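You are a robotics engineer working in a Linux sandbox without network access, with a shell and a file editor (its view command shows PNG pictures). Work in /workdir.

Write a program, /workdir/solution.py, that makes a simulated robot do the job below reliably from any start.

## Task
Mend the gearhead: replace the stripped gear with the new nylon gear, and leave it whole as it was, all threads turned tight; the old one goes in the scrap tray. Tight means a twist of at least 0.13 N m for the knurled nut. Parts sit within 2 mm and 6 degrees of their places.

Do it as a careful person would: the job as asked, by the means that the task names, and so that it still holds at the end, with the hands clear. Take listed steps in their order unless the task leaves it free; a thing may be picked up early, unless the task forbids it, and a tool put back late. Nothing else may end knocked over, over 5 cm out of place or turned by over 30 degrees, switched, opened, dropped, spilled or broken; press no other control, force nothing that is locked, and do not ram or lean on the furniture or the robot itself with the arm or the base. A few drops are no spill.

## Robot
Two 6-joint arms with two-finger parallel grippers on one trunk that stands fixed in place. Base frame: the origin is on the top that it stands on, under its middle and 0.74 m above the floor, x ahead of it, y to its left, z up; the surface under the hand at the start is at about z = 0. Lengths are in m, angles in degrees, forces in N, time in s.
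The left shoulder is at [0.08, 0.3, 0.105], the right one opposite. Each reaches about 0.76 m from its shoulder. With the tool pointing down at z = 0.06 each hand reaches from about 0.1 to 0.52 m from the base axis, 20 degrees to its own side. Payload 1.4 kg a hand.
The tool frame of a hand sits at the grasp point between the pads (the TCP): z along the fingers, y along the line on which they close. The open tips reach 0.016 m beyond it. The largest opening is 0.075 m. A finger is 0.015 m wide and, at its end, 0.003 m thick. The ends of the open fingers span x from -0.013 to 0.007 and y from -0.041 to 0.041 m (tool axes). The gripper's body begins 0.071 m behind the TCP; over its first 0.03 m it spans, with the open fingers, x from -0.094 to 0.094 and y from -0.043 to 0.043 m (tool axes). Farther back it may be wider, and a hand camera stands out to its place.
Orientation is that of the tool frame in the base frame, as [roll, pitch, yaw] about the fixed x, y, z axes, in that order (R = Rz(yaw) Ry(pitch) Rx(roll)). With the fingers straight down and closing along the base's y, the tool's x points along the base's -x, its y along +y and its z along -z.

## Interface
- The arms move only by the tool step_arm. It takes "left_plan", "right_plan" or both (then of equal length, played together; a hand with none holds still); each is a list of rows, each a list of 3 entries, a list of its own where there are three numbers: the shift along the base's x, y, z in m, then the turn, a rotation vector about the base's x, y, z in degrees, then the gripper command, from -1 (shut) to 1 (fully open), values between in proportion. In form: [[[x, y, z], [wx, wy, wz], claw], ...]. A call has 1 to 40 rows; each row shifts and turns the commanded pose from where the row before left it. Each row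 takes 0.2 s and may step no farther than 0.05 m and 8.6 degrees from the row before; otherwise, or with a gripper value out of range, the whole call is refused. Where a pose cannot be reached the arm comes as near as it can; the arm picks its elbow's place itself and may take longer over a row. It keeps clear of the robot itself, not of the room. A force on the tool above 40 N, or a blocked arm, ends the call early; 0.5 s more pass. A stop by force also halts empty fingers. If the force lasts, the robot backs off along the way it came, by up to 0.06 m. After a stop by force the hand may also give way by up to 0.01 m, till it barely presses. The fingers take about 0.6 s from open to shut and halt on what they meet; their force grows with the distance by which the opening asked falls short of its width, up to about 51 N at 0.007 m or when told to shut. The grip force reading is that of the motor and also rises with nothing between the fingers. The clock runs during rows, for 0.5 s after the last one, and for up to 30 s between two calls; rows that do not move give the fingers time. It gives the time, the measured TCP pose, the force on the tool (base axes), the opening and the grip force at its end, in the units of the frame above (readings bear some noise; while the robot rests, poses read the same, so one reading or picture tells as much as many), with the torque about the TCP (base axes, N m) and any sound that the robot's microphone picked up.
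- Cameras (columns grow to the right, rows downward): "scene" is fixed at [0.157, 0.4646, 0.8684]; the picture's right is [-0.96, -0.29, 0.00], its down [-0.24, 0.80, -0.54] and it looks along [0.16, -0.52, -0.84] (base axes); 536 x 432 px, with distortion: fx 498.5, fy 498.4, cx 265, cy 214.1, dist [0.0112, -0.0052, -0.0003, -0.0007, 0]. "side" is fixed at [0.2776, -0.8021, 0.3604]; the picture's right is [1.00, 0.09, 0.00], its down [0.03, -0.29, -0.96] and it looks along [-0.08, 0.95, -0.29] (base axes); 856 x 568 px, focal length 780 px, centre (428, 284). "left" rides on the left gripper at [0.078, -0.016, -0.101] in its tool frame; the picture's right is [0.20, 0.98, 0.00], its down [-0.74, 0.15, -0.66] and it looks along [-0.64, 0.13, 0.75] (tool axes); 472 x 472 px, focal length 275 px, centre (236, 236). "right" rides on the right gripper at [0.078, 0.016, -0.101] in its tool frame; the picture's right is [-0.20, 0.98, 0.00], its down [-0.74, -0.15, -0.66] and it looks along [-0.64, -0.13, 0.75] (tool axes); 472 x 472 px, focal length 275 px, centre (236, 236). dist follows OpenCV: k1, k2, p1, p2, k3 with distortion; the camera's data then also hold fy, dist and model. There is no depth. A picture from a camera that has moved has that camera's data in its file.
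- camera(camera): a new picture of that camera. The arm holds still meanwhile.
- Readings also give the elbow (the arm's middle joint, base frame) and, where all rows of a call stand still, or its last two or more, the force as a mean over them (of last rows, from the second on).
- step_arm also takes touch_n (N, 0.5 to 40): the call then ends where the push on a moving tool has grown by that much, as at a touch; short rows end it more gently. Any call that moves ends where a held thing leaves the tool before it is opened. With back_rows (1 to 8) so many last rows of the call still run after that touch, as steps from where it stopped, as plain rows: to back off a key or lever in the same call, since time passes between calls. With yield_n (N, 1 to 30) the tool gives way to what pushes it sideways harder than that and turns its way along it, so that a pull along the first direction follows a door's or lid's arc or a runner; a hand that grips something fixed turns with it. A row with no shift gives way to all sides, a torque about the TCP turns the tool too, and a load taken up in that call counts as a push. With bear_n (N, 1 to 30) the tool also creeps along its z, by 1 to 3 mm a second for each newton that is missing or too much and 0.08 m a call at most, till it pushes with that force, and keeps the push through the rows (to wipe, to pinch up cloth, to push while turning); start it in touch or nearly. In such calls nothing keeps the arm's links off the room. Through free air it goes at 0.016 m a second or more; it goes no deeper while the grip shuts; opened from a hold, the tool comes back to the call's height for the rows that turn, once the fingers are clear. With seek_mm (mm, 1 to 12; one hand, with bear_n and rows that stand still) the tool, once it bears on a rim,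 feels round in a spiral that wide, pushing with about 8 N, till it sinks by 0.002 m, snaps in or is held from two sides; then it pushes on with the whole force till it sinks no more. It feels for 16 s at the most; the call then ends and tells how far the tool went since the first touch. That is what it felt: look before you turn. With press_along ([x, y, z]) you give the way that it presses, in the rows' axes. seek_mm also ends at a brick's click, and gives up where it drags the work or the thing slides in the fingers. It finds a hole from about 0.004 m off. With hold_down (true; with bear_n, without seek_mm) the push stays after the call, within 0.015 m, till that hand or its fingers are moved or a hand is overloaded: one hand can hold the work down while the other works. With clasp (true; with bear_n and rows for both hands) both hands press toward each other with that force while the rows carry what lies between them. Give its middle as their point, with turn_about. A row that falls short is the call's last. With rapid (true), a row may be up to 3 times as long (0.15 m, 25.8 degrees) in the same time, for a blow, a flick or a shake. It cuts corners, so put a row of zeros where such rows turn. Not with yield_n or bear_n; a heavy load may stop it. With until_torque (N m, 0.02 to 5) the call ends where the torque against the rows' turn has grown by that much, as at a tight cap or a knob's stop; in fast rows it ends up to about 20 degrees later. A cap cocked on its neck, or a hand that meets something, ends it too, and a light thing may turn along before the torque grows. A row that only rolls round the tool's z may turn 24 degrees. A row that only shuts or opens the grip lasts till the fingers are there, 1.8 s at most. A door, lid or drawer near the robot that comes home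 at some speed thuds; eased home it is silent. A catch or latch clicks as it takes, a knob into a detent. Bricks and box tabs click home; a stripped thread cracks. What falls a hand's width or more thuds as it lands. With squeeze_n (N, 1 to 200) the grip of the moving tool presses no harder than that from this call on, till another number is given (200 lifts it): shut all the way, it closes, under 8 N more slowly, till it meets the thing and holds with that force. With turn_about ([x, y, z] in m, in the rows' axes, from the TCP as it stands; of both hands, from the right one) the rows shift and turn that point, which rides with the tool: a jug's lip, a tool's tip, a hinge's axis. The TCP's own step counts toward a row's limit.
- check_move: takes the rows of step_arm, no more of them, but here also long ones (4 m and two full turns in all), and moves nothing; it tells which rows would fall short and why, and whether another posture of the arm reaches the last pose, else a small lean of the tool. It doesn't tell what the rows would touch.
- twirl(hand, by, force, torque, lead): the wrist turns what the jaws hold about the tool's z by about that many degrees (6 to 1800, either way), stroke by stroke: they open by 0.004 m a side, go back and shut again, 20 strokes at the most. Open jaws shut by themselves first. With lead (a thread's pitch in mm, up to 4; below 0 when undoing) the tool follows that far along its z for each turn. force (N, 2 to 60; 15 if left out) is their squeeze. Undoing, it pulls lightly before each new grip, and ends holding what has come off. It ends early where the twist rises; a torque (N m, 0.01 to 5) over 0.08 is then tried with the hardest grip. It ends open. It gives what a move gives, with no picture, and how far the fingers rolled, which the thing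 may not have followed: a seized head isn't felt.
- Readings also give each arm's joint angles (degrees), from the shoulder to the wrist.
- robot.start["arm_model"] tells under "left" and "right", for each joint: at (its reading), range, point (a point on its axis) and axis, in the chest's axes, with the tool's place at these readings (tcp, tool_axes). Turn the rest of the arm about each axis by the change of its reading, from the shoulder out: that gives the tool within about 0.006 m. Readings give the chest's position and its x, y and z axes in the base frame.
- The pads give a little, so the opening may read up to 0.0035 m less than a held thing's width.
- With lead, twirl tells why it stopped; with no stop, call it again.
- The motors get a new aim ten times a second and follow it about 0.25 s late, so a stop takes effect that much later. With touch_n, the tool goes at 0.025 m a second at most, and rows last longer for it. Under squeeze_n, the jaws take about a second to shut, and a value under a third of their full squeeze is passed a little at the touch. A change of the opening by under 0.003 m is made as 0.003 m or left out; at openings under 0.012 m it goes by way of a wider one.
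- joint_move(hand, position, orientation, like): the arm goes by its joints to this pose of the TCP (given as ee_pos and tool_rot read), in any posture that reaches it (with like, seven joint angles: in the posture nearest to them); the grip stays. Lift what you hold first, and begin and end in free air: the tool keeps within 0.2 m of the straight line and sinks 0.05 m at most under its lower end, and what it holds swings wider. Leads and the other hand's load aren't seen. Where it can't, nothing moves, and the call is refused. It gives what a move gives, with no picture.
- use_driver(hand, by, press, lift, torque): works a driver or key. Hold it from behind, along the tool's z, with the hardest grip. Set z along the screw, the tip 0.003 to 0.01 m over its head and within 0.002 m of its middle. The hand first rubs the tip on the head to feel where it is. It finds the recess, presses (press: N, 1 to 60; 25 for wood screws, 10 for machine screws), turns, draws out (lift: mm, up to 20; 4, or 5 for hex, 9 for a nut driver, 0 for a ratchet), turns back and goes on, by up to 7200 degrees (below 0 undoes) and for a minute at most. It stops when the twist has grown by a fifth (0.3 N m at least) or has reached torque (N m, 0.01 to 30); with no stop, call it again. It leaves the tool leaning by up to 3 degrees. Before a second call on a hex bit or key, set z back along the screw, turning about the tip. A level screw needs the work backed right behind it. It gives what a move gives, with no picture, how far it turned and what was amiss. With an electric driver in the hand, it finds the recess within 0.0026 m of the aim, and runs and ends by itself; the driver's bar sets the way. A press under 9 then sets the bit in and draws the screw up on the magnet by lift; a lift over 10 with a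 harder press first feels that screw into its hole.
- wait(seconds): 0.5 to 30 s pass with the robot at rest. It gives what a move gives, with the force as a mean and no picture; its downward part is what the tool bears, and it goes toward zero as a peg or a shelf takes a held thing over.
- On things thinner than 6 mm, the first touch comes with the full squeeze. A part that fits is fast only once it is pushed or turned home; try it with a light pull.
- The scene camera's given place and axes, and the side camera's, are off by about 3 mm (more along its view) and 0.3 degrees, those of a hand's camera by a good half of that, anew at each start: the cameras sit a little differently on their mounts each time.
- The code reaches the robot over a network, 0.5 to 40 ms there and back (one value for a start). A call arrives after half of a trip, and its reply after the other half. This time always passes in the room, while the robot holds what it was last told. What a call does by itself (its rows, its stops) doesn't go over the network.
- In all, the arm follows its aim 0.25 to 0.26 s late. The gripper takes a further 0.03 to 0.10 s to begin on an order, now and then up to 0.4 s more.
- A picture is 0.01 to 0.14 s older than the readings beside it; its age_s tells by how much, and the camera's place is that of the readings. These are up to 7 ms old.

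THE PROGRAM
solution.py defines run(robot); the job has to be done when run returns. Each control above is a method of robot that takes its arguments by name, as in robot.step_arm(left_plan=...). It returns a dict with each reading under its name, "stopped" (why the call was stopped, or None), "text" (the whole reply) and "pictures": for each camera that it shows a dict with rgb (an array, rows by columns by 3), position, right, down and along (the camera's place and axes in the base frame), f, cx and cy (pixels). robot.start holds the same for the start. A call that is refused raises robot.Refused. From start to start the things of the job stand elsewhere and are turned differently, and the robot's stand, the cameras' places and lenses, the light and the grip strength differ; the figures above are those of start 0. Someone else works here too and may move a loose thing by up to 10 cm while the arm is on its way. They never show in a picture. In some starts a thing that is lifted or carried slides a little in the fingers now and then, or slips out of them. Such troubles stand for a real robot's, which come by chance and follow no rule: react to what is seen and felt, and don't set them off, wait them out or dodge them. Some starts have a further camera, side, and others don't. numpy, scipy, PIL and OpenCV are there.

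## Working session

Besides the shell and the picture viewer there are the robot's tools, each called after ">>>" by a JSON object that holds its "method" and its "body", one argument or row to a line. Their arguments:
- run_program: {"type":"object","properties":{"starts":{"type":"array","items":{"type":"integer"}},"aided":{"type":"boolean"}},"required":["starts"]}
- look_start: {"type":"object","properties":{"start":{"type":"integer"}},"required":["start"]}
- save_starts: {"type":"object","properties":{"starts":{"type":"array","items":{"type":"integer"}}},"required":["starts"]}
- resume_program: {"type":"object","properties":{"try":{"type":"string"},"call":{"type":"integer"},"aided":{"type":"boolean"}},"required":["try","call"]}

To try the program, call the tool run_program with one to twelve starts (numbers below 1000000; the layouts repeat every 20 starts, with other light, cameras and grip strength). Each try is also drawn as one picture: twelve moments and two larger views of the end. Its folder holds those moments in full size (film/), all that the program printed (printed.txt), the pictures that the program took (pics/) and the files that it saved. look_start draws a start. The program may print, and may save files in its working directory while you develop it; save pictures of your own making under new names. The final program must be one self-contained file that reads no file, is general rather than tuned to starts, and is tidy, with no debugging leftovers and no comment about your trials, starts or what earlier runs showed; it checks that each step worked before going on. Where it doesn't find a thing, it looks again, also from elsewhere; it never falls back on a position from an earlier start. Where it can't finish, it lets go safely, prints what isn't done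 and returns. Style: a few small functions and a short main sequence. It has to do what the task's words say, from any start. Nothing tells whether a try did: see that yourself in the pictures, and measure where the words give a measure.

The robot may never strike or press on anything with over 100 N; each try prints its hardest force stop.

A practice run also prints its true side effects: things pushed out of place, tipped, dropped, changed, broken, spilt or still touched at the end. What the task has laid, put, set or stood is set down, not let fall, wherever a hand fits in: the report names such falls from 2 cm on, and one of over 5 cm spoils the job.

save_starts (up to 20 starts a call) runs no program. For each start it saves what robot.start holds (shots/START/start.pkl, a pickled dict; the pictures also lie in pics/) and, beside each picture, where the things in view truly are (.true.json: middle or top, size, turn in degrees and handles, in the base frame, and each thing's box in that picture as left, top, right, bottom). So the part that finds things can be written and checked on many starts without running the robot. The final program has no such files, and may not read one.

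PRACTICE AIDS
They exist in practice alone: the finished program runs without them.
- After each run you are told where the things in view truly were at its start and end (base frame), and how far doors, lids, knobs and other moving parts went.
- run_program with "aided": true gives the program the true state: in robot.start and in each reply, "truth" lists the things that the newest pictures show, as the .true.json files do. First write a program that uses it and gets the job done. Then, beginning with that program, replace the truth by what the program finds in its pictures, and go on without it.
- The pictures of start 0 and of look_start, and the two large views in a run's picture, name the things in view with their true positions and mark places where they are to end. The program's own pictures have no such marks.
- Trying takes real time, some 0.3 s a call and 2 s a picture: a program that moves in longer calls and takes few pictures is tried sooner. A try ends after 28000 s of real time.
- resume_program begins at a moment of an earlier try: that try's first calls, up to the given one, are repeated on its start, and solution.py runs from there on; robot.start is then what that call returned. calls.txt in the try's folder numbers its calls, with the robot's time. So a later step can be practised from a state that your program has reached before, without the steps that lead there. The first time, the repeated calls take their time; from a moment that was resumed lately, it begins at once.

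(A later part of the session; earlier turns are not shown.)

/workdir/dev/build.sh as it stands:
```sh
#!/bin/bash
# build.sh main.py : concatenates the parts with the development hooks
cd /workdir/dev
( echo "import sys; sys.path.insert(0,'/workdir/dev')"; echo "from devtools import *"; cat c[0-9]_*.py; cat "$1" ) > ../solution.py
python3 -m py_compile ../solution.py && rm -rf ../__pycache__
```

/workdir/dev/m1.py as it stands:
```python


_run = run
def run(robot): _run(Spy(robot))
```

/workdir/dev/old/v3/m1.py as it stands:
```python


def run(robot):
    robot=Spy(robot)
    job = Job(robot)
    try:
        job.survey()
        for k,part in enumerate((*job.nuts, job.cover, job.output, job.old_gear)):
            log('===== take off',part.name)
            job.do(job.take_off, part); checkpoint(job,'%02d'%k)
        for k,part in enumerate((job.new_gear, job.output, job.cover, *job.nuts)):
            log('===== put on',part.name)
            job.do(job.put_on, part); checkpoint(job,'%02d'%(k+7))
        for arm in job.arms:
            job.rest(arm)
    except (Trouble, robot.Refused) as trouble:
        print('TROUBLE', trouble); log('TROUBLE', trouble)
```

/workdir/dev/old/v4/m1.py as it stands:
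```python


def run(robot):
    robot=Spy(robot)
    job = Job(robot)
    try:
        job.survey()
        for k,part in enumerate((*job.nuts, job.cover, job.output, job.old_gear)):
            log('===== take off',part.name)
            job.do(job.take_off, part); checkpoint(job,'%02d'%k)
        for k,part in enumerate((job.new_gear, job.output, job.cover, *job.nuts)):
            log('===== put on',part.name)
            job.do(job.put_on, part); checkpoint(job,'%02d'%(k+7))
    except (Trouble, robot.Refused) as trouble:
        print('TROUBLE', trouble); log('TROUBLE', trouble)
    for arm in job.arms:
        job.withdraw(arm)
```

```bash
cd /workdir; bash dev/build.sh m1.py; (python3 dev/fake.py 0 1 2 3 4 5 6 7 8 9 > /tmp/fa.txt 2>&1 &) ; python3 dev/fake.py 10 11 12 13 14 15 16 17 18 19 > /tmp/fb.txt 2>&1; sleep 15; cat /tmp/fa.txt /tmp/fb.txt
```

```text
0 sim 746 pics 65 lean 5 cpu 11.5 nut:r0 nut:r0 nut:r0 nut:r0 cov:r0 out:r0 str:r0 str:l0 >new:r0 >out:r0 >cov:r0 >nut:r0 >nut:r0 >nut:r0 >nut:r0
1 sim 754 pics 64 lean 8 cpu 12.1 nut:r0 nut:r0 nut:r0 nut:r0 cov:r0 out:r0 str:r0 str:l0 >new:r0 >out:r0 >cov:r0 >nut:r0 >nut:r0 >nut:r0 >nut:r0
2 sim 761 pics 65 lean 5 cpu 10.3 nut:l0 nut:l0 nut:r0 nut:r0 cov:r0 out:r0 str:r0 str:l0 >new:r0 >out:r0 >cov:r0 >nut:l0 >nut:l0 >nut:r0 >nut:r0
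3 sim 767 pics 65 lean 5 cpu 13.6 nut:r0 nut:r0 nut:r0 nut:r0 cov:r0 out:r0 str:r0 str:l0 >new:r0 >out:r0 >cov:r0 >nut:r0 >nut:r0 >nut:r0 >nut:r4
4 sim 751 pics 65 lean 1 cpu 10.4 nut:r0 nut:r0 nut:l0 nut:l0 cov:r0 out:r0 str:r0 str:l0 >new:r0 >out:r0 >cov:r0 >nut:r0 >nut:r0 >nut:l0 >nut:l0
5 sim 747 pics 64 lean 5 cpu 12.7 nut:r0 nut:r0 nut:r0 nut:r0 cov:r0 out:r0 str:r0 str:l0 >new:r0 >out:r0 >cov:r0 >nut:r0 >nut:r0 >nut:r0 >nut:r0
6 sim 761 pics 65 lean 5 cpu 12.1 nut:r0 nut:r0 nut:r0 nut:r0 cov:r0 out:r0 str:r0 str:l0 >new:r0 >out:r0 >cov:r0 >nut:r3 >nut:r0 >nut:r0 >nut:r0
7 HUNT scrap tray sim 750 pics 65 lean 5 cpu 10.7 nut:r0 nut:r0 nut:r0 nut:r0 cov:r0 out:r0 str:r0 str:l0 >new:r0 >out:r0 >cov:r0 >nut:r0 >nut:r0 >nut:r0 >nut:r0
8 sim 744 pics 65 lean 5 cpu 11.3 nut:r0 nut:r0 nut:r0 nut:r0 cov:r0 out:r0 str:r0 str:l0 >new:r0 >out:r0 >cov:r0 >nut:r0 >nut:r0 >nut:r0 >nut:r0
9 sim 744 pics 65 lean 5 cpu 11.8 nut:r0 nut:r0 nut:r0 nut:r0 cov:r0 out:r0 str:r0 str:l0 >new:r0 >out:r0 >cov:r0 >nut:r0 >nut:r0 >nut:r0 >nut:r0
10 sim 756 pics 65 lean 0 cpu 10.5 nut:r0 nut:r0 nut:l0 nut:l0 cov:r0 out:r0 str:r0 str:l0 >new:r0 >out:r0 >cov:r0 >nut:r0 >nut:r0 >nut:l0 >nut:l0
11 sim 760 pics 65 lean 5 cpu 12.9 nut:r0 nut:r0 nut:r0 nut:r0 cov:r0 out:r0 str:r0 str:l0 >new:r0 >out:r0 >cov:r0 >nut:r4 >nut:r0 >nut:r0 >nut:r0
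12 sim 757 pics 65 lean 5 cpu 10.2 nut:r0 nut:r0 nut:l0 nut:l0 cov:r0 out:r0 str:r0 str:l0 >new:r0 >out:r0 >cov:r0 >nut:r0 >nut:r0 >nut:l0 >nut:l0
13 sim 756 pics 65 lean 5 cpu 12.9 nut:r0 nut:r0 nut:r0 nut:r0 cov:r0 out:r0 str:r0 str:l0 >new:r0 >out:r0 >cov:r0 >nut:r0 >nut:r0 >nut:r0 >nut:r0
14 sim 737 pics 65 lean 5 cpu 11.1 nut:r0 nut:r0 nut:r0 nut:r0 cov:r0 out:r0 str:r0 str:l0 >new:r0 >out:r0 >cov:r0 >nut:r0 >nut:r0 >nut:r0 >nut:r0
15 sim 751 pics 64 lean 11 cpu 10.4 nut:r0 nut:r0 nut:l0 nut:l0 cov:r0 out:r0 str:r0 str:l0 >new:r0 >out:r0 >cov:r0 >nut:r0 >nut:r0 >nut:l0 >nut:l0
16 sim 751 pics 65 lean 5 cpu 12.6 nut:r0 nut:r0 nut:r0 nut:r0 cov:r0 out:r0 str:r0 str:l0 >new:r0 >out:r0 >cov:r0 >nut:r0 >nut:r0 >nut:r0 >nut:r0
17 sim 749 pics 65 lean 5 cpu 12.2 nut:r0 nut:r0 nut:r0 nut:r0 cov:r0 out:r0 str:r0 str:l0 >new:r0 >out:r0 >cov:r0 >nut:r0 >nut:r0 >nut:r0 >nut:r0
18 sim 764 pics 65 lean 3 cpu 10.2 nut:l0 nut:l0 nut:r0 nut:r0 cov:r0 out:r0 str:r0 str:l0 >new:r0 >out:r0 >cov:r0 >nut:l0 >nut:l0 >nut:r0 >nut:r0
19 sim 738 pics 65 lean 5 cpu 10.7 nut:r0 nut:r0 nut:r0 nut:r0 cov:r0 out:r0 str:r0 str:l0 >new:r0 >out:r0 >cov:r0 >nut:r0 >nut:r0 >nut:r0 >nut:r0
```

```bash
cd /workdir; cat dev/c0_head.txt dev/c1_geom.py
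```

```text
"""Mends the gearhead: takes it apart, scraps the stripped gear, fits the new one and closes it again.

The fixed cameras find the things. The hands' cameras measure each grasp and each seat against the
gearhead's own edges, which also tells how far the soft arms lie from their readings.
"""
import itertools

import cv2
import numpy as np
from scipy.spatial.transform import Rotation

MM = 0.001
DEG = np.pi / 180


class Trouble(Exception):
    """A step that did not work out."""


class Mishap(Trouble):
    """A step that went wrong in such a way that it may be tried again."""


# ---------------------------------------------------------------- poses

def turn(vector):
    return cv2.Rodrigues(np.array(vector, float))[0]


def pose(place=(0, 0, 0), axes=None):
    T = np.eye(4)
    T[:3, 3] = place
    if axes is not None:
        T[:3, :3] = axes
    return T


def level(place, yaw=0.0):
    return pose(place, turn([0, 0, yaw]))


def spun(yaw):
    return level((0, 0, 0), yaw)


def down(place, yaw):
    """Tool pose with the fingers straight down and the camera looking toward yaw."""
    return level(place, yaw) @ np.diag([-1.0, 1, -1, 1])


def heading(T):
    """The yaw of a level pose or of a tool that points down."""
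    return np.arctan2(*T[1::-1, 0] * np.sign(T[2, 2]))


def nudge(T, step):
    """T shifted by step[:3] and turned about its own origin by step[3:]."""
    return pose(T[:3, 3] + step[:3], turn(step[3:6]) @ T[:3, :3])


def gap(to, start):
    """The step that nudges start onto to."""
    spin = Rotation.from_matrix(to[:3, :3] @ start[:3, :3].T).as_rotvec()
    return np.r_[to[:3, 3] - start[:3, 3], spin]


def raised(T, height):
    return pose([0, 0, height]) @ T


def at_height(T, z):
    return raised(T, z - T[2, 3])


def apply(T, points):
    return np.asarray(points) @ T[:3, :3].T + T[:3, 3]


def inverse(T):
    return np.linalg.inv(T)


def norm(vector):
    return float(np.linalg.norm(vector))


def wrap(angle, period=2 * np.pi):
    return (angle + period / 2) % period - period / 2


def steps(reach, step):
    return np.arange(-int(reach / step), int(reach / step) + 1) * step


def variants(T, shifts, yaws):
    """T shifted by each combination of shifts along x, y and z, and turned about its own z by each yaw."""
    steps = np.zeros((np.prod([len(shift) for shift in shifts]), 1, 4, 4))
    steps[:, 0, :3, 3] = np.stack(np.meshgrid(*shifts), -1).reshape(-1, 3)
    return (steps + [T @ spun(yaw) for yaw in yaws]).reshape(-1, 4, 4)


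def first(pair):
    return pair[0]


def slopes(function, size, step=1e-5):
    """Derivatives at zero of a function of a vector, one column for each entry."""
    base = function(np.zeros(size))
    return np.stack([(function(e * step) - base) / step for e in np.eye(size)], -1)


def doubt(shift_mm, turn_deg):
    """Covariance of a nudge."""
    return np.diag(np.r_[np.ones(3) * shift_mm * MM, np.ones(3) * turn_deg * DEG] ** 2)


# ---------------------------------------------------------------- outlines
# An outline is an array of pairs: a point on an edge and one a little further along it.
# Closed outlines run anticlockwise.

def line(a, b, step=3 * MM):
    a, b = np.array(a, float), np.array(b, float)
    count = max(2, int(norm(b - a) / step))
    share = (np.arange(count)[:, None] + [0.5, 0.51]) / count
    return a + share[..., None] * (b - a)


def path(corners, step=3 * MM):
    return np.concatenate([line(a, b, step) for a, b in zip(corners, corners[1:])])


def rectangle(x0, x1, y0, y1, z, step=3 * MM):
    return path([(x0, y0, z), (x1, y0, z), (x1, y1, z), (x0, y1, z), (x0, y0, z)], step)


def ring(centre, radius, z, count=16):
    angle = np.arange(count)[:, None] * 2 * np.pi / count + [0, 0.01]
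    return np.stack([centre[0] + radius * np.cos(angle), centre[1] + radius * np.sin(angle),
                     np.full_like(angle, z)], -1)


def post(centre, radius, z0, z1, eye):
    """The two flanks of an upright cylinder, seen from eye."""
    aside = (eye[:2] - centre)[::-1] * [1, -1] * radius / norm(eye[:2] - centre)
    return np.concatenate([line([*foot, z0], [*foot, z1], 6 * MM) for foot in (centre - aside, centre + aside)])


def teeth(count, z):
    """The flanks and gaps of a gear with a tooth toward x."""
    root, tip = (0.75 * count + np.array([-1.7, 1.35])) * MM
    tooth = np.concatenate([line((root, s * 1.44 * MM, z), (tip, s * 0.6 * MM, z)) for s in (-1, 1)])
    gaps = apply(spun(np.pi / count), ring((0, 0), root, z, count))
    return np.concatenate([gaps] + [apply(spun(k * 2 * np.pi / count), tooth) for k in range(count)])


def normals(pairs):
    along = pairs[..., 1, :2] - pairs[..., 0, :2]
    return along[..., ::-1] * [1, -1] / (np.linalg.norm(along, axis=-1, keepdims=True) + 1e-12)


def block(centre, half_x, half_y, z0, z1):
    x, y = centre[:2]
    return np.array([[x - half_x, y - half_y, z0], [x + half_x, y + half_y, z1]])


def box(*measures):
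    return np.stack(np.meshgrid(*block(*measures).T), -1).reshape(-1, 3)


def drum(centre, radius, z0, z1):
    return np.vstack([ring(centre, radius, z, 14)[:, 0] for z in (z0, z1)])


class Shape:
    """A thing's edges, and the blocks that may hide them."""

    def __init__(self, edges, blocks=()):
        self.pairs = np.concatenate(edges)
        self.blocks = np.reshape(blocks, (-1, 2, 3))

    def shown(self, eye):
        points = self.pairs[:, 0]
        reach = (self.blocks[None] - points[:, None, None]) / (eye - points + 1e-9)[:, None, None]
        enter, leave = reach.min(2).max(2), reach.max(2).min(2)
        return ~((leave > np.maximum(enter, 0) + 0.003) & (enter < 1)).any(1)


# ---------------------------------------------------------------- pictures

def sample(image, pixels):
    pixels = np.asarray(pixels, np.float32)
    return cv2.remap(image, pixels[..., 0], pixels[..., 1], cv2.INTER_LINEAR,
                     borderMode=cv2.BORDER_REPLICATE)


class View:
    """A picture with the pose of its camera."""

    def __init__(self, picture):
        self.rgb = picture["rgb"]
        self.image = cv2.GaussianBlur(self.rgb.astype(np.float32), (0, 0), 0.6)
        axes = np.transpose([picture["right"], picture["down"], picture["along"]])
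        self.pose = pose(picture["position"], Rotation.from_matrix(axes).as_matrix())
        self.focal = np.array([picture["f"], picture.get("fy", picture["f"])])
        self.centre = np.array([picture["cx"], picture["cy"]]) - 0.5
        self.lens = picture.get("dist")
        self.blocked = np.ones(self.rgb.shape[:2], np.float32)
        self.blocked[3:-3, 3:-3] = 0

    def project(self, points, camera=None):
        camera = self.pose if camera is None else camera
        local = (points - camera[:3, 3]) @ camera[:3, :3]
        flat = local[..., :2] / np.maximum(local[..., 2:], 1e-3)
        if self.lens is not None:
            k1, k2, p1, p2, k3 = self.lens
            r2 = np.minimum((flat ** 2).sum(-1, keepdims=True), 1)
            skew = 2 * (flat @ [p2, p1])[..., None]
            flat = flat * (1 + r2 * (k1 + r2 * (k2 + r2 * k3)) + skew) + r2 * [p2, p1]
        return flat * self.focal + self.centre

    def free(self, pixels):
        return sample(self.blocked, pixels[None])[0] < 0.5

    def without(self, hulls):
        """A copy in which the things inside these hulls are masked."""
        view = object.__new__(View)
        view.__dict__.update(self.__dict__, blocked=self.blocked.copy())
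        for points in hulls:
            points = points[(points - self.pose[:3, 3]) @ self.pose[:3, 2] > 0.01]
            if len(points):
                outline = cv2.convexHull(np.int32(self.project(points).round()))
                cv2.fillPoly(view.blocked, [outline], 1)
                cv2.polylines(view.blocked, [outline], True, 1, 3)
        return view

    def mask(self, colour):
        """Pixels of a colour, told by their hue and brightness against the green mat's."""
        light = np.log(cv2.GaussianBlur(self.image, (0, 0), 0.6) + 6)
        tone = np.dstack([light[..., [0, 2]] - light[..., [1]], light[..., 0]])
        mat = tone[(tone[..., :2].sum(2) < -0.27) & (tone[..., :2].max(2) < 0)]
        red, blue, bright = np.moveaxis(tone - (np.median(mat, 0) if len(mat) else [-0.23, -0.23, 4.7]), 2, 0)
        other = (red + blue > 0.17) | (np.abs(red - blue) > 0.15)
        return np.float32({"blue": (blue - red > 0.07) & (blue > 0.14), "red": red > 0.6, "other": other,
                           "pale": other & (bright > 0.2), "dark": other & (bright < 0.2)}[colour])

    def glare(self, pixels, across):
        """Whether the picture is too bright for the camera before and behind each pixel."""
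        return sample(self.image, [pixels - 2 * across, pixels + 2 * across]).min(2) > 246

    def edges(self, pixels, across, span):
        """Offset to the best edge across each pixel, and its weight."""
        steps = np.arange(-span - 1, span + 1.01, 0.5)
        probes = pixels[:, None] + steps[:, None] * across[:, None]
        along = (across[:, ::-1] * [1, -1])[:, None]
        profile = sum(sample(self.image, probes + k * along) for k in (-1, 0, 1)) / 3
        slope = np.linalg.norm(profile[:, 2:] - profile[:, :-2], axis=2)
        before, here, after, steps = slope[:, :-2], slope[:, 1:-1], slope[:, 2:], steps[2:-2]
        score = np.sqrt(here) * (here >= np.maximum(before, after)) * np.exp(-0.5 * (steps / span) ** 2)
        best = np.arange(len(pixels)), score.argmax(1)
        bend = np.minimum(before[best] - 2 * here[best] + after[best], -1e-6)
        offset = steps[best[1]] + 0.25 * (before[best] - after[best]) / bend
        # What is too bright for the camera looks larger than it is.
        glare = self.glare(pixels + offset[:, None] * across, across)
        offset += 0.5 * (1.0 * glare[1] - glare[0])
        found = (score[best] > 0) & (here[best] > 5)
        return np.where(found, offset, 0), np.where(found, np.minimum(here[best] / 20, 1), 0)

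    def agreement(self, outlines, blur):
        """How well each of some drawn outlines lies on edges of its own direction."""
        gx, gy = (cv2.Sobel(self.image, cv2.CV_32F, *order) / 8 for order in ((1, 0), (0, 1)))
        xx, xy, yy = (gx * gx).sum(2), (gx * gy).sum(2), (gy * gy).sum(2)
        field = np.dstack([xx - yy, 2 * xy]) * ((1 - self.blocked) / (xx + yy + 100))[..., None]
        found = sample(cv2.GaussianBlur(field, (0, 0), blur), outlines[:, :, 0])
        nx, ny = np.moveaxis(normals(outlines), 2, 0)
        return (found[..., 0] * (nx * nx - ny * ny) + found[..., 1] * 2 * nx * ny).sum(1)

    def best_shift(self, pairs, reach):
        """The shift in pixels that lays a drawn outline best on the picture."""
        shifts = np.mgrid[-reach:reach + 1:2, -reach:reach + 1:2].reshape(2, -1).T
        return shifts[self.agreement(pairs + shifts[:, None, None], 2).argmax()] if len(pairs) else np.zeros(2)

    def measure(self, shape, guesses, spread, keep=5, spans=(2, 1.5, 1.5)):
        """The fit of a shape from the best of many guesses at its pose."""
        points = np.einsum("gij,pkj->gpki", guesses[:, :3, :3], shape.pairs, optimize=True)
        outlines = self.project(points + guesses[:, None, None, :3, 3])
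        fits = []
        for T in guesses[np.argsort(-self.agreement(outlines, 0.6))[:keep]]:
            shown = shape.shown(apply(inverse(T), self.pose[:3, 3]))
            fit = Fit(self, lambda x: self.project(apply(nudge(T, x), shape.pairs)), lambda x: shown, spread, spans)
            fit.pose = nudge(T, fit.x)
            fits.append(fit)
        return max(fits, key=lambda fit: fit.count * fit.share)

    def register(self, shape, frame, spread):
        """The fit of the camera's own pose to a shape that stands at frame."""
        points, axes = apply(frame, shape.pairs), self.pose[:3, :3]

        def draw(x):
            return self.project(points, nudge(self.pose, x))

        def shown(x):
            return shape.shown(apply(inverse(frame), self.pose[:3, 3] + x[:3]))

        fits = [Fit(self, draw, shown, spread, spans) for spans in ((3, 2, 1.5, 1.5), (7, 5, 3, 2, 1.5, 1.5))]
        for roll in np.arange(-6, 7, 2) * DEG if spread[3, 3] > DEG ** 2 else ():
            guess = np.r_[0, 0, 0, axes[:, 2] * roll]
            pairs = draw(guess)
            shift = self.best_shift(pairs[shown(guess) & self.free(pairs[:, 0])], 56) / self.focal
            guess[3:] += 0.85 * axes @ [shift[1], -shift[0], 0]
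            fits.append(Fit(self, draw, shown, spread, (10, 8, 6, 4, 3, 2, 1.5, 1.5), guess))
        return max(fits, key=lambda fit: fit.count * fit.share)

    def search(self, kind, near, reach):
        """Where a thing of this kind fills a patch of its colour best: a score up to 1 and the pose."""
        steps = np.arange(-reach, reach, kind.margin * 0.7)
        places = np.stack(np.meshgrid(steps, steps, [0]), -1).reshape(-1, 3) + near
        own, ground = (np.dstack([self.mask(colour), 1 - self.blocked])
                       for colour in (kind.colour, "other" if kind.round else kind.colour))
        core = np.linalg.norm(kind.rim[:, 0, :2], axis=1).min() - kind.margin

        def cover(points, layers=own):
            """The shares of points that are in sight, and of those that have the colour."""
            parts = np.array_split(self.project(points), len(points) // 30000 + 1)
            colour, sight = np.moveaxis(np.concatenate([sample(layers, part) for part in parts]), 2, 0)
            return sight.mean(1), (colour * sight).sum(1) / (sight.sum(1) + 0.01)

        places = places[cover(places[:, None] + ring((0, 0), core, kind.rim[0, 0, 2], 8)[:, 0])[1] > 0.5]
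        best = 0, None
        for yaw in kind.yaws if len(places) else ():
            rim = apply(spun(yaw), kind.rim)
            edge, out = places[:, None] + rim[:, 0], np.pad(normals(rim), ((0, 0), (0, 1)))
            outside = edge + kind.margin * out
            outside[((self.pose[:3, 3] - edge) * out).sum(2) > 0, 2] = near[2]
            (seen, filled), (seen_round, spilt) = cover(edge - kind.margin * out), cover(outside, ground)
            score = (filled - spilt) * np.minimum(np.minimum(seen, 1.3 * seen_round) / 0.6, 1)
            if score.max() > best[0]:
                best = score.max(), level(places[score > score.max() - 0.01][:9].mean(0), yaw)
        return best


class Fit:
    """Parameters that lay an outline on a picture's edges.

    draw(x) gives the outline in pixels, shown(x) the samples in sight, and
    spread is the covariance of x about zero before the picture is seen.
    """

    def __init__(self, view, draw, shown, spread, spans, guess=None):
        root = np.linalg.cholesky(spread)
        x = np.zeros(len(root)) if guess is None else np.array(guess, float)
        for span in spans:
            pairs = draw(x)
            pixels, across = pairs[:, 0], normals(pairs)
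            offset, weight = view.edges(pixels, across, span)
            seen = shown(x) & view.free(pixels) & ~view.glare(pixels, across).all(0)
            J = slopes(lambda d: (draw(x + d)[:, 0] * across).sum(1), len(x), 1e-6) @ root
            step = np.zeros(len(x))
            for scale in np.array([0.8, 0.55, 0.4, 0.3, 0.25, 0.25]) * span:
                trust = 0.5 * seen * weight / (1 + ((offset - J @ step) / scale) ** 2) ** 2
                H = J.T @ (J * trust[:, None]) + np.eye(len(x))
                step = np.linalg.solve(H, J.T @ (trust * offset) - np.linalg.solve(root, x))
            x = x + root @ step
        self.x, self.spread = x, root @ np.linalg.inv(H) @ root.T
        self.pixels, self.seen = pixels, seen
        self.hit = seen & (weight > 0) & (np.abs(offset - J @ step) < 0.7)
        self.count = int(self.hit.sum())
        self.share = self.count / max(seen.sum(), 1)
```

```bash
cd /workdir; cat dev/c2_arm.py dev/c3_model.py
```

```text
# ---------------------------------------------------------------- the arms

OPEN = 75 * MM
SLACK = 10 * MM
TIP = 16 * MM
TRAVEL = 0.125
FINGER = np.array([(6.31, 16.92, -34.01), (6.14, 7.54, -11.16), (6.09, 2.64, 16.28),
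                   (5.18, 0.12, 16.40), (-6.34, -0.07, 15.44), (-33.6, 0.97, -15.68)]) * MM
JOINTS = [0, 1, 3, 4, 5, 6]
SHOULDER, PITCH, ROLL = 1, 3, 5
FOLDED = -20 * DEG
PLAY = np.array([0.125, 0, 0, 0.09, 0.08, 0.06]) * DEG
DRIFT = np.array([0.08, 0.06, 0.06, 0.12, 0.12, 0.2]) * DEG
CREEP = np.repeat([0.02, 0.06], 3)
UP = np.eye(6)[2]
STILL = "still"


class Chain:
    """The arm's geometry as its motors read it."""

    def __init__(self, start, side):
        model, chest = start["arm_model"][side], np.array(start["chest position"])
        self.zero = np.array(model["at"])[JOINTS] * DEG
        self.limits = np.array(model["range"])[JOINTS] * DEG
        self.points = np.array(model["point"])[JOINTS] + chest
        self.axes = np.array(model["axis"])[JOINTS]
        self.tool = pose(model["tcp"] + chest, Rotation.from_matrix(np.transpose(model["tool_axes"])).as_matrix())

    def forward(self, angles):
        """The tool's pose and its derivatives by the joints."""
        T, axes, points = np.eye(4), [], []
        for axis, point, angle in zip(self.axes, self.points, angles - self.zero):
            axes.append(T[:3, :3] @ axis)
            points.append(apply(T, point))
            R = turn(axis * angle)
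            T = T @ pose(point - R @ point, R)
        T = T @ self.tool
        return T, np.vstack([np.cross(axes, T[:3, 3] - points).T, np.transpose(axes)])

    def solve(self, T):
        """Joint angles for a tool pose that points about down; None if it is too far off."""
        bearing = np.arctan2(*(T[:3, 3] - self.points[0])[1::-1])
        angles = np.array([0, 15, 105, 60, 90, 0]) * DEG
        angles[[0, ROLL]] = [bearing, wrap(heading(T) - bearing)] * np.sign(self.axes[[0, ROLL], 2])
        for _ in range(40):
            now, J = self.forward(angles)
            miss = gap(T, now)
            if np.abs(miss).max() < 2e-6:
                return angles
            step = np.linalg.solve(J.T @ J + 1e-6 * np.eye(6), J.T @ miss)
            angles = angles + step * min(1, 0.4 / np.abs(step).max())
        return None


class Arm:
    """One arm. It learns from its camera how far its true pose lies from its readings."""

    def __init__(self, robot, side):
        self.robot, self.side, self.reply = robot, side, robot.start
        self.chain = Chain(robot.start, side)
        self.foot = self.chain.points[0]
        self.base = ring(self.foot, 0.062, 0.16)[:, 0]
        self.aim, self.jaws, self.load, self.stops = self.reading(), OPEN, None, []
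        self.angles = self.motors()
        # Errors of the six joints, of the arm's foot (shift, turn) and of the tool's place.
        self.error = np.zeros(15)
        self.spread = np.diag(np.repeat([0.015, 0.035, 0.014, 0.01, 0.0005], 3) ** 2)
        self.looked_at, self.fixes = self.angles, 0
        self.mount = inverse(self.aim) @ View(robot.start["pictures"][side]).pose

    def read(self, name):
        return self.reply[f"{self.side}_{name}"]

    def reading(self):
        return pose(self.read("ee_pos"), Rotation.from_euler("xyz", self.read("tool_rot"), True).as_matrix())

    def motors(self):
        exact = self.chain.solve(self.reading())
        return np.array(self.read("joint angles"))[JOINTS] * DEG if exact is None else exact

    def within_play(self, angles):
        motors = self.motors()
        return np.clip(angles, motors - PLAY, motors + PLAY)

    def model(self, angles, error):
        T = self.chain.forward(angles + error[:6])[0] @ pose(error[12:])
        return nudge(pose(self.foot), error[6:12]) @ pose(-self.foot) @ T

    def pose(self):
        """Where the tool truly is."""
        return self.model(self.angles, self.error)

    def lag(self):
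        """The step from the tool to where it is told to be."""
        return gap(self.aim, self.chain.forward(self.angles)[0])

    def miss(self, T):
        """The step from the tool to a true pose."""
        return gap(self.aim_for(T), self.chain.forward(self.angles)[0])

    def bearing(self, place):
        return np.arctan2(place[1] - self.foot[1], place[0] - self.foot[0])

    def roll(self, T):
        return wrap(heading(T) - self.bearing(T[:3, 3]))

    def facing(self, place, roll=0.0):
        return down(place, self.bearing(place) + roll)

    def angles_for(self, T):
        """The joint readings that put the tool truly at T, and how far the hand must lean out or the arm fold back."""
        foot = nudge(pose(self.foot), self.error[6:12]) @ pose(-self.foot)
        axis, lean = turn([0, 0, self.bearing(T[:3, 3])]) @ [0, -1, 0], 0.0
        low, high = (self.chain.limits + [DEG, -DEG]).T
        for _ in range(12):
            angles = self.chain.solve(inverse(foot) @ nudge(T, np.r_[0, 0, 0, axis * lean]) @ pose(-self.error[12:]))
            if angles is not None:
                angles = angles - self.error[:6]
                if angles[PITCH] < high[PITCH]:
                    lean += max(0, FOLDED - angles[SHOULDER])
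                    return angles.clip(low, high), lean if (low < angles).all() and (angles < high).all() else np.inf
            lean += 8 * DEG if angles is None else 0.5 * (angles[PITCH] - high[PITCH]) + 0.2 * DEG
        return None, np.inf

    def lean(self, *poses):
        return max(self.angles_for(T)[1] for T in poses)

    def stops_near(self, T):
        """How often the hand was stopped at about this place and heading."""
        return sum(norm(gap(T, stop)[:2]) < 0.04 and abs(wrap(heading(T) - heading(stop))) < 40 * DEG for stop in self.stops)

    def aim_for(self, T):
        angles = self.angles_for(T)[0]
        if angles is None:
            raise Trouble(f"the {self.side} hand cannot reach {T[:3, 3].round(3)}")
        return self.chain.forward(angles)[0]

    def play(self, rows, **options):
        """Runs rows, each a step of the aim and an opening of the jaws."""
        plan = [[step[:3].tolist(), (step[3:] / DEG).tolist(), float(np.clip(2 * jaws / OPEN - 1, -1, 1))]
                for step, jaws in rows]
        self.reply = self.robot.step_arm(**{f"{self.side}_plan": plan}, **options)
        self.angles = self.within_play(self.angles)
        for step, self.jaws in rows:
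            self.aim = nudge(self.aim, step)
        stopped = self.reply["stopped"] or any("out of reach" in key for key in self.reply)
        if stopped:
            self.aim = self.reading()
        if self.load is not None and not self.holds(self.load.width):
            raise Mishap(f"the {self.load.name} has slipped from the fingers")
        if stopped:
            self.balk()

    def balk(self):
        self.stops.append(self.pose())
        raise Mishap(f"the {self.side} hand was stopped on its way")

    def holds(self, width):
        return abs(self.read("opening") - width) < 4 * MM

    def move(self, *items, lead=np.zeros(6), pace=0.045, spin=8.3 * DEG, **options):
        """Goes through items: true poses, which the aim passes by lead, openings of the jaws and STILL."""
        rows, last, jaws = [], self.aim, self.jaws
        for item in items:
            if isinstance(item, np.ndarray):
                aim = nudge(self.aim_for(item), lead)
                whole, last = gap(aim, last), aim
                count = int(max(norm(whole[:3]) / pace, norm(whole[3:]) / spin)) + 1
                rows += [(whole / count, jaws)] * count
            else:
                jaws = jaws if item is STILL else item
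                rows.append((np.zeros(6), jaws))
        for start in range(0, len(rows), 40):
            self.play(rows[start:start + 40], **options)

    def shift(self, step, rows=1):
        self.play([(np.asarray(step) / rows, self.jaws)] * rows)

    def settle(self, T, within=0.7 * MM, tries=4):
        """Creeps onto T against the friction of the joints. Tells whether it was there already."""
        for count in range(tries):
            miss = self.miss(T)
            if norm(miss[:3] * [1, 1, 0.4]) < within and norm(miss[3:]) < 0.8 * DEG:
                return count == 0
            self.shift(0.75 * np.clip(miss, -CREEP, CREEP))
        return False

    def sink(self, T, pace, push=0.011):
        """Creeps straight down to T. Where it meets something that bears the push, it eases off and tells so."""
        lead = self.lag()
        while self.miss(T)[2] < -0.5 * MM:
            if self.lag()[2] < lead[2] - push:
                self.shift(0.7 * (lead - self.lag()))
                return False
            self.shift(0.6 * np.clip(self.miss(T), -CREEP / 8, CREEP / 8) * [1, 1, 0, 1, 1, 1] - pace * UP)
        return True

    def pull(self):
        """Pulls lightly upward. Tells whether what is held came along; if not, eases off again."""
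        height = self.pose()[2, 3]
        self.shift(0.014 * UP, 2)
        note("pull", (self.pose()[2, 3] - height) * 1000)
        if self.pose()[2, 3] > height + 0.0025:
            return True
        self.shift(-0.014 * UP)
        return False

    def way(self, start, end, step=0.04, spin=7 * DEG):
        """Poses from start to end; the wrist rolls the way that its range allows."""
        rolls = [self.roll(start), self.roll(end)]
        tilts = [gap(T, down(T[:3, 3], heading(T))) for T in (start, end)]
        shift, swing = end[:3, 3] - start[:3, 3], wrap(self.bearing(end[:3, 3]) - self.bearing(start[:3, 3]))
        count = int(max(norm(shift) / step, abs(rolls[1] - rolls[0] + swing) / spin)) + 1
        return [nudge(self.facing(start[:3, 3] + s * shift, rolls[0] + s * (rolls[1] - rolls[0])),
                      tilts[0] + s * (tilts[1] - tilts[0])) for s in np.arange(1, count + 1) / count]

    def travel(self, T, jaws=STILL):
        """Rises, sets the jaws, and goes at a safe height to the pose above T."""
        here = self.pose()
        above = down([*here[:2, 3], max(TRAVEL, here[2, 3])], heading(here))
        if self.load is None:
            self.swing(*self.way(here, above), jaws, *self.way(above, at_height(T, TRAVEL), 0.05, 20 * DEG))
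        else:
            self.move(*self.way(here, above), jaws, *self.way(above, at_height(T, TRAVEL)))

    def swing(self, *items, **options):
        self.move(*items, pace=0.07, spin=25 * DEG, rapid=True, **options)

    def fingers(self, sign):
        return FINGER * [1, sign, 1] + [0, sign * self.read("opening") / 2, 0]

    def look(self):
        """A picture from the hand, with the gripper masked."""
        view = View(self.robot.camera(camera=self.side)["pictures"][self.side])
        for sign in (-1, 1):
            points = view.project(self.fingers(sign), self.mount)
            flanks = points[[-1, 0]] + 8 * (points[[-1, 0]] - points[[-2, 1]])
            outline = np.int32(np.vstack([points, flanks]))
            cv2.fillPoly(view.blocked, [outline], 1)
            cv2.polylines(view.blocked, [outline], True, 1, 5)
        view.blocked[int(view.project(np.array([0, 0, -0.055]), self.mount)[1]):] = 1
        view.pose = self.pose() @ self.mount
        return view

    def find_mount(self):
        """Measures the camera's place on the hand from the open fingers."""
        view = View(self.robot.camera(camera=self.side)["pictures"][self.side])
        outline = np.concatenate([path(self.fingers(sign), 1.5 * MM) for sign in (-1, 1)])
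        shift = view.best_shift(view.project(outline, self.mount), 12)
        guess = np.r_[-self.mount[:3, :2] @ (shift / view.focal) * 0.13, 0, 0, 0]
        fit = Fit(view, lambda x: view.project(outline, nudge(self.mount, x)), lambda x: True,
                  doubt(3, 0.12), (6, 4, 3, 2, 1.5, 1.5), guess)
        note("mount", view, fit)
        if fit.share > 0.7:
            self.mount = nudge(self.mount, fit.x)
        return fit.share > 0.7

    def locate(self, view, frame, shape):
        """Corrects the arm's errors from a picture of a known shape that stands at frame."""
        def camera(error):
            return self.model(self.angles, error) @ self.mount

        travel = np.minimum(np.abs(self.angles - self.looked_at) / (10 * DEG), 1)
        drift = np.diag(np.r_[((0.3 + travel) * DRIFT) ** 2 + 0.6 * PLAY ** 2, np.zeros(9)])
        H = slopes(lambda d: gap(camera(self.error + d), view.pose), 15)
        spreads = [self.spread + drift, self.spread + 25 * drift]
        fits = [view.register(shape, frame, H @ spread @ H.T) for spread in spreads]
        jolted = int(fits[1].count > 1.15 * fits[0].count)
        spread, fit = spreads[jolted], fits[jolted]
        note("locate", view, fit, "JOLTED" * jolted, fits[1 - jolted].count)
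        if fit.share < 0.55 or fit.count < 40:
            return False
        prior = H @ spread @ H.T
        gain = spread @ H.T @ np.linalg.inv(prior)
        error = self.error + gain @ fit.x
        for _ in range(3):
            error += gain @ gap(nudge(view.pose, fit.x), camera(error))
        # Most of a joint's correction is where it lies within its play.
        angles = self.within_play(self.angles + 0.7 * (error - self.error)[:6])
        error[:6] -= angles - self.angles
        self.error, self.spread = error, spread - gain @ (prior - fit.spread) @ gain.T
        self.angles = self.looked_at = angles
        self.fixes += 1
        return True


# ---------------------------------------------------------------- the things
# The gearhead's frame lies on the bench under the middle of its cover, the output shaft toward -y.
# A part's frame lies in the middle of its underside.

AXIS = np.zeros(2)
STUDS = [np.array([x * 19.5, y * 59]) * MM for y in (-1, 1) for x in (-1, 1)]
SHAFT, MIDDLE, INPUT = np.array([[0, -29.8], [0, 0.6], [0, 29.6]]) * MM
BASE_TOP, COVER_TOP = 24 * MM, 53 * MM
HOUSING = [box(AXIS, 0.0445, 0.1047, 0, 0.006), box(AXIS, 0.029, 0.068, 0, BASE_TOP)]
FITTINGS = [box((0, y), 0.0175, 0.012, 0.006, 0.022) for y in (-0.08, 0.08)] + [
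    drum(pin, 0.003, BASE_TOP, top) for pin, top in zip([*STUDS, SHAFT, MIDDLE, INPUT], [0.061] * 4 + [0.036, 0.048, 0.041])]
PINION = 12
TRAY_FLOOR = 4 * MM
ANY_WAY = np.arange(0, 360, 15) * DEG


class Kind:
    """What a thing looks like and how it is held.

    It is made of convex bodies, the widest first, and lies still on the mat at the tilts in rests.
    rim is the border of its patch of colour, and turns are the yaws in which its edges look different.
    The fingers shut to width with the tool at hold from the thing's frame, heading toward one of grips.
    It is free of its pins when it has risen by entry.
    """

    def __init__(self, bodies, edges, rim, colour, turns=(0,), width=0.0, hold=(0, 0, 0), grips=ANY_WAY,
                 entry=0.0, teeth=0, rests=(0,), dark=False):
        self.bodies, self.hull, self.rests = bodies, np.vstack(bodies), np.array(rests) * DEG
        self.shape, self.rim, self.colour, self.dark, self.turns = Shape(edges), rim, colour, dark, turns
        self.width, self.hold, self.grips, self.entry, self.teeth = width, hold, grips, entry, teeth
        reach = np.linalg.norm(rim[:, 0, :2], axis=1)
        self.round = np.ptp(reach) < MM
        self.margin = min(0.25 * reach.min(), 6 * MM)
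        self.yaws = [0] if self.round else np.arange(0, 180, 5) * DEG

    def held(self, grip):
        """The thing's pose in the tool's frame."""
        return inverse(spun(grip) @ down(self.hold, 0))


class Part:
    """A thing of the job: fitted at its seat, loose at its pose, or held at hold in a hand.

    While a tumbled part is held, rest is the frame in it that is to come level onto the mat.
    """

    def __init__(self, name, kind, seat=None, fitted=True):
        self.name, self.kind, self.seat, self.fitted = name, kind, seat, fitted
        self.pose = seat if fitted else None
        self.hold = self.gripped = self.width = self.rest = None

    def has_slid(self):
        slide = gap(self.hold, self.gripped)
        return norm(slide[:3]) > 1.5 * MM or norm(slide[3:5]) > 3 * DEG

    def hull(self):
        return apply(self.pose, self.kind.hull)

    def bodies(self, T):
        return [apply(T, body) for body in self.kind.bodies]


def cover_edges(z):
    edges = [rectangle(-0.0121, 0.0121, -0.0081, 0.0422, z + 0.0002)]
    for s in (-1, 1):
        edges += [line((s * 0.029, -0.046, z), (s * 0.029, 0.046, z)),
                  line((-0.009, s * 0.068, z), (0.009, s * 0.068, z))]
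    return edges


def nut_edges(centre, z):
    return [ring(centre, 0.0092, z + 0.013, 27), ring(centre, 0.003, z + 0.013, 10)]


def cluster(colour, height, dark=False):
    """A gear wheel with a pinion on top."""
    return Kind([drum(AXIS, 0.02, 0, 0.0057), drum(AXIS, 0.0095, 0.0057, height)],
                [teeth(26, 0.0057), teeth(PINION, height), ring(AXIS, 0.003, height, 10)],
                ring(AXIS, 0.0195, 0.006, 20), colour, np.arange(-90, 90, 2) * DEG, 0.0195, (0, 0, 0.023),
                np.arange(15, 360, 30) * DEG, 0.016, 26, (0, 180), dark)


NEW_GEAR, OLD_GEAR, BRASS_GEAR = cluster("pale", 0.0148), cluster("other", 0.0148, True), cluster("other", 0.0128)
OUTPUT_GEAR = Kind([drum(AXIS, 0.0215, 0.0147, 0.0207), drum(AXIS, 0.0076, 0, 0.0147), drum(AXIS, 0.0038, 0.0207, 0.052)],
                   [apply(spun(np.pi / 28), teeth(28, 0.0207)), ring(AXIS, 0.0038, 0.052, 10)],
                   ring(AXIS, 0.021, 0.021, 20), "other", np.arange(-6, 7, 2) * DEG, 0.0075, (0, 0, 0.042),
                   entry=0.0115, teeth=28, rests=(0, 45, 120), dark=True)
NUT = Kind([drum(AXIS, 0.0093, 0.003, 0.013), drum(AXIS, 0.0056, 0, 0.003)], nut_edges(AXIS, 0), ring(AXIS, 0.0092, 0.013),
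           "other", width=0.0175, hold=(0, 0, 0.0215), entry=0.006, rests=(0, 90, 180))
COVER = Kind([box(AXIS, 0.029, 0.068, 0, 0.029)], cover_edges(0.029) + [ring(stud, 0.0035, 0.029, 10) for stud in STUDS],
             rectangle(-0.029, 0.029, -0.068, 0.068, 0.029, 0.012), "blue",
             np.add.outer([0, 180], np.arange(-4, 5, 2)).ravel() * DEG, 0.057, (-0.018, 0, 0.028),
             np.array([90, -90]) * DEG, 0.035)
TRAY = Kind([box(AXIS, 0.065, 0.05, 0, 0.035)], [rectangle(-0.065, 0.065, -0.05, 0.05, 0.035)],
            rectangle(-0.065, 0.065, -0.05, 0.05, 0.035, 0.012), "red")


def gearhead_shape(eye, nuts, covered, geared):
    """The gearhead's edges with these nuts on, with or without its cover and its output gear."""
    edges = [rectangle(-0.0445, 0.0445, -0.1047, 0.1047, 0.0053)]
    blocks = [block(AXIS, 0.0282, 0.067, 0, (COVER_TOP if covered else BASE_TOP) - 0.0005),
              block(AXIS, 0.016, 0.091, 0, 0.017)]
    for s in (-1, 1):
        edges.append(path([(-0.0174, s * 0.07, 0.0177), (-0.0174, s * 0.0916, 0.0177),
                           (0.0174, s * 0.0916, 0.0177), (0.0174, s * 0.07, 0.0177)]))
    if covered:
        edges += cover_edges(COVER_TOP)
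    else:
        edges += [post(stud, 0.003, 0.027, 0.056, eye) for stud in STUDS]
        edges += [line((s * 0.0287, -0.058, BASE_TOP), (s * 0.0287, 0.058, BASE_TOP), 4 * MM) for s in (-1, 1)]
        edges += [line((-0.02, s * 0.0675, BASE_TOP), (0.02, s * 0.0675, BASE_TOP)) for s in (-1, 1)]
        edges += [ring(MIDDLE, 0.0023, 0.0473, 10), ring(INPUT, 0.0023, 0.0404, 10)]
        blocks += [block(INPUT, 0.019, 0.019, 0, 0.03), block(MIDDLE, 0.019, 0.019, 0, 0.037)]
    if geared:
        edges.append(ring(SHAFT, 0.0038, 0.0765, 10))
        blocks += [block(SHAFT, 0.004, 0.004, 0, 0.076), block(SHAFT, 0.02, 0.02, 0, 0.045)]
    else:
        edges.append(ring(SHAFT, 0.005, 0.0244))
    for stud in nuts:
        edges += nut_edges(stud, COVER_TOP)
        blocks.append(block(stud, 0.009, 0.009, 0, 0.065))
    return Shape(edges, blocks)


def find_gearhead(view, tilt=0.01):
    """How well the gearhead shows in a picture whose camera may be off by tilt degrees, and its frame."""
    score, cover = view.search(COVER, np.array([0.3, 0, BASE_TOP]), 0.3)
    if score < 0.3:
        return 0, None
    guesses = np.array([at_height(cover, 0) @ level((x * MM, y * MM, 0), flip)
                        for flip in (0, np.pi) for x in (-3, 3) for y in range(-30, 31, 6)])
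    fit = view.measure(gearhead_shape(None, STUDS, True, True), guesses, doubt([10, 10, 2 * tilt], [tilt, tilt, 5]),
                       len(guesses), (4, 3, 2, 1.5, 1.5))
    note("gearhead", view, fit, score)
    return fit.share * (fit.count > 80), level(fit.pose[:3, 3] * [1, 1, 0], heading(fit.pose))
```

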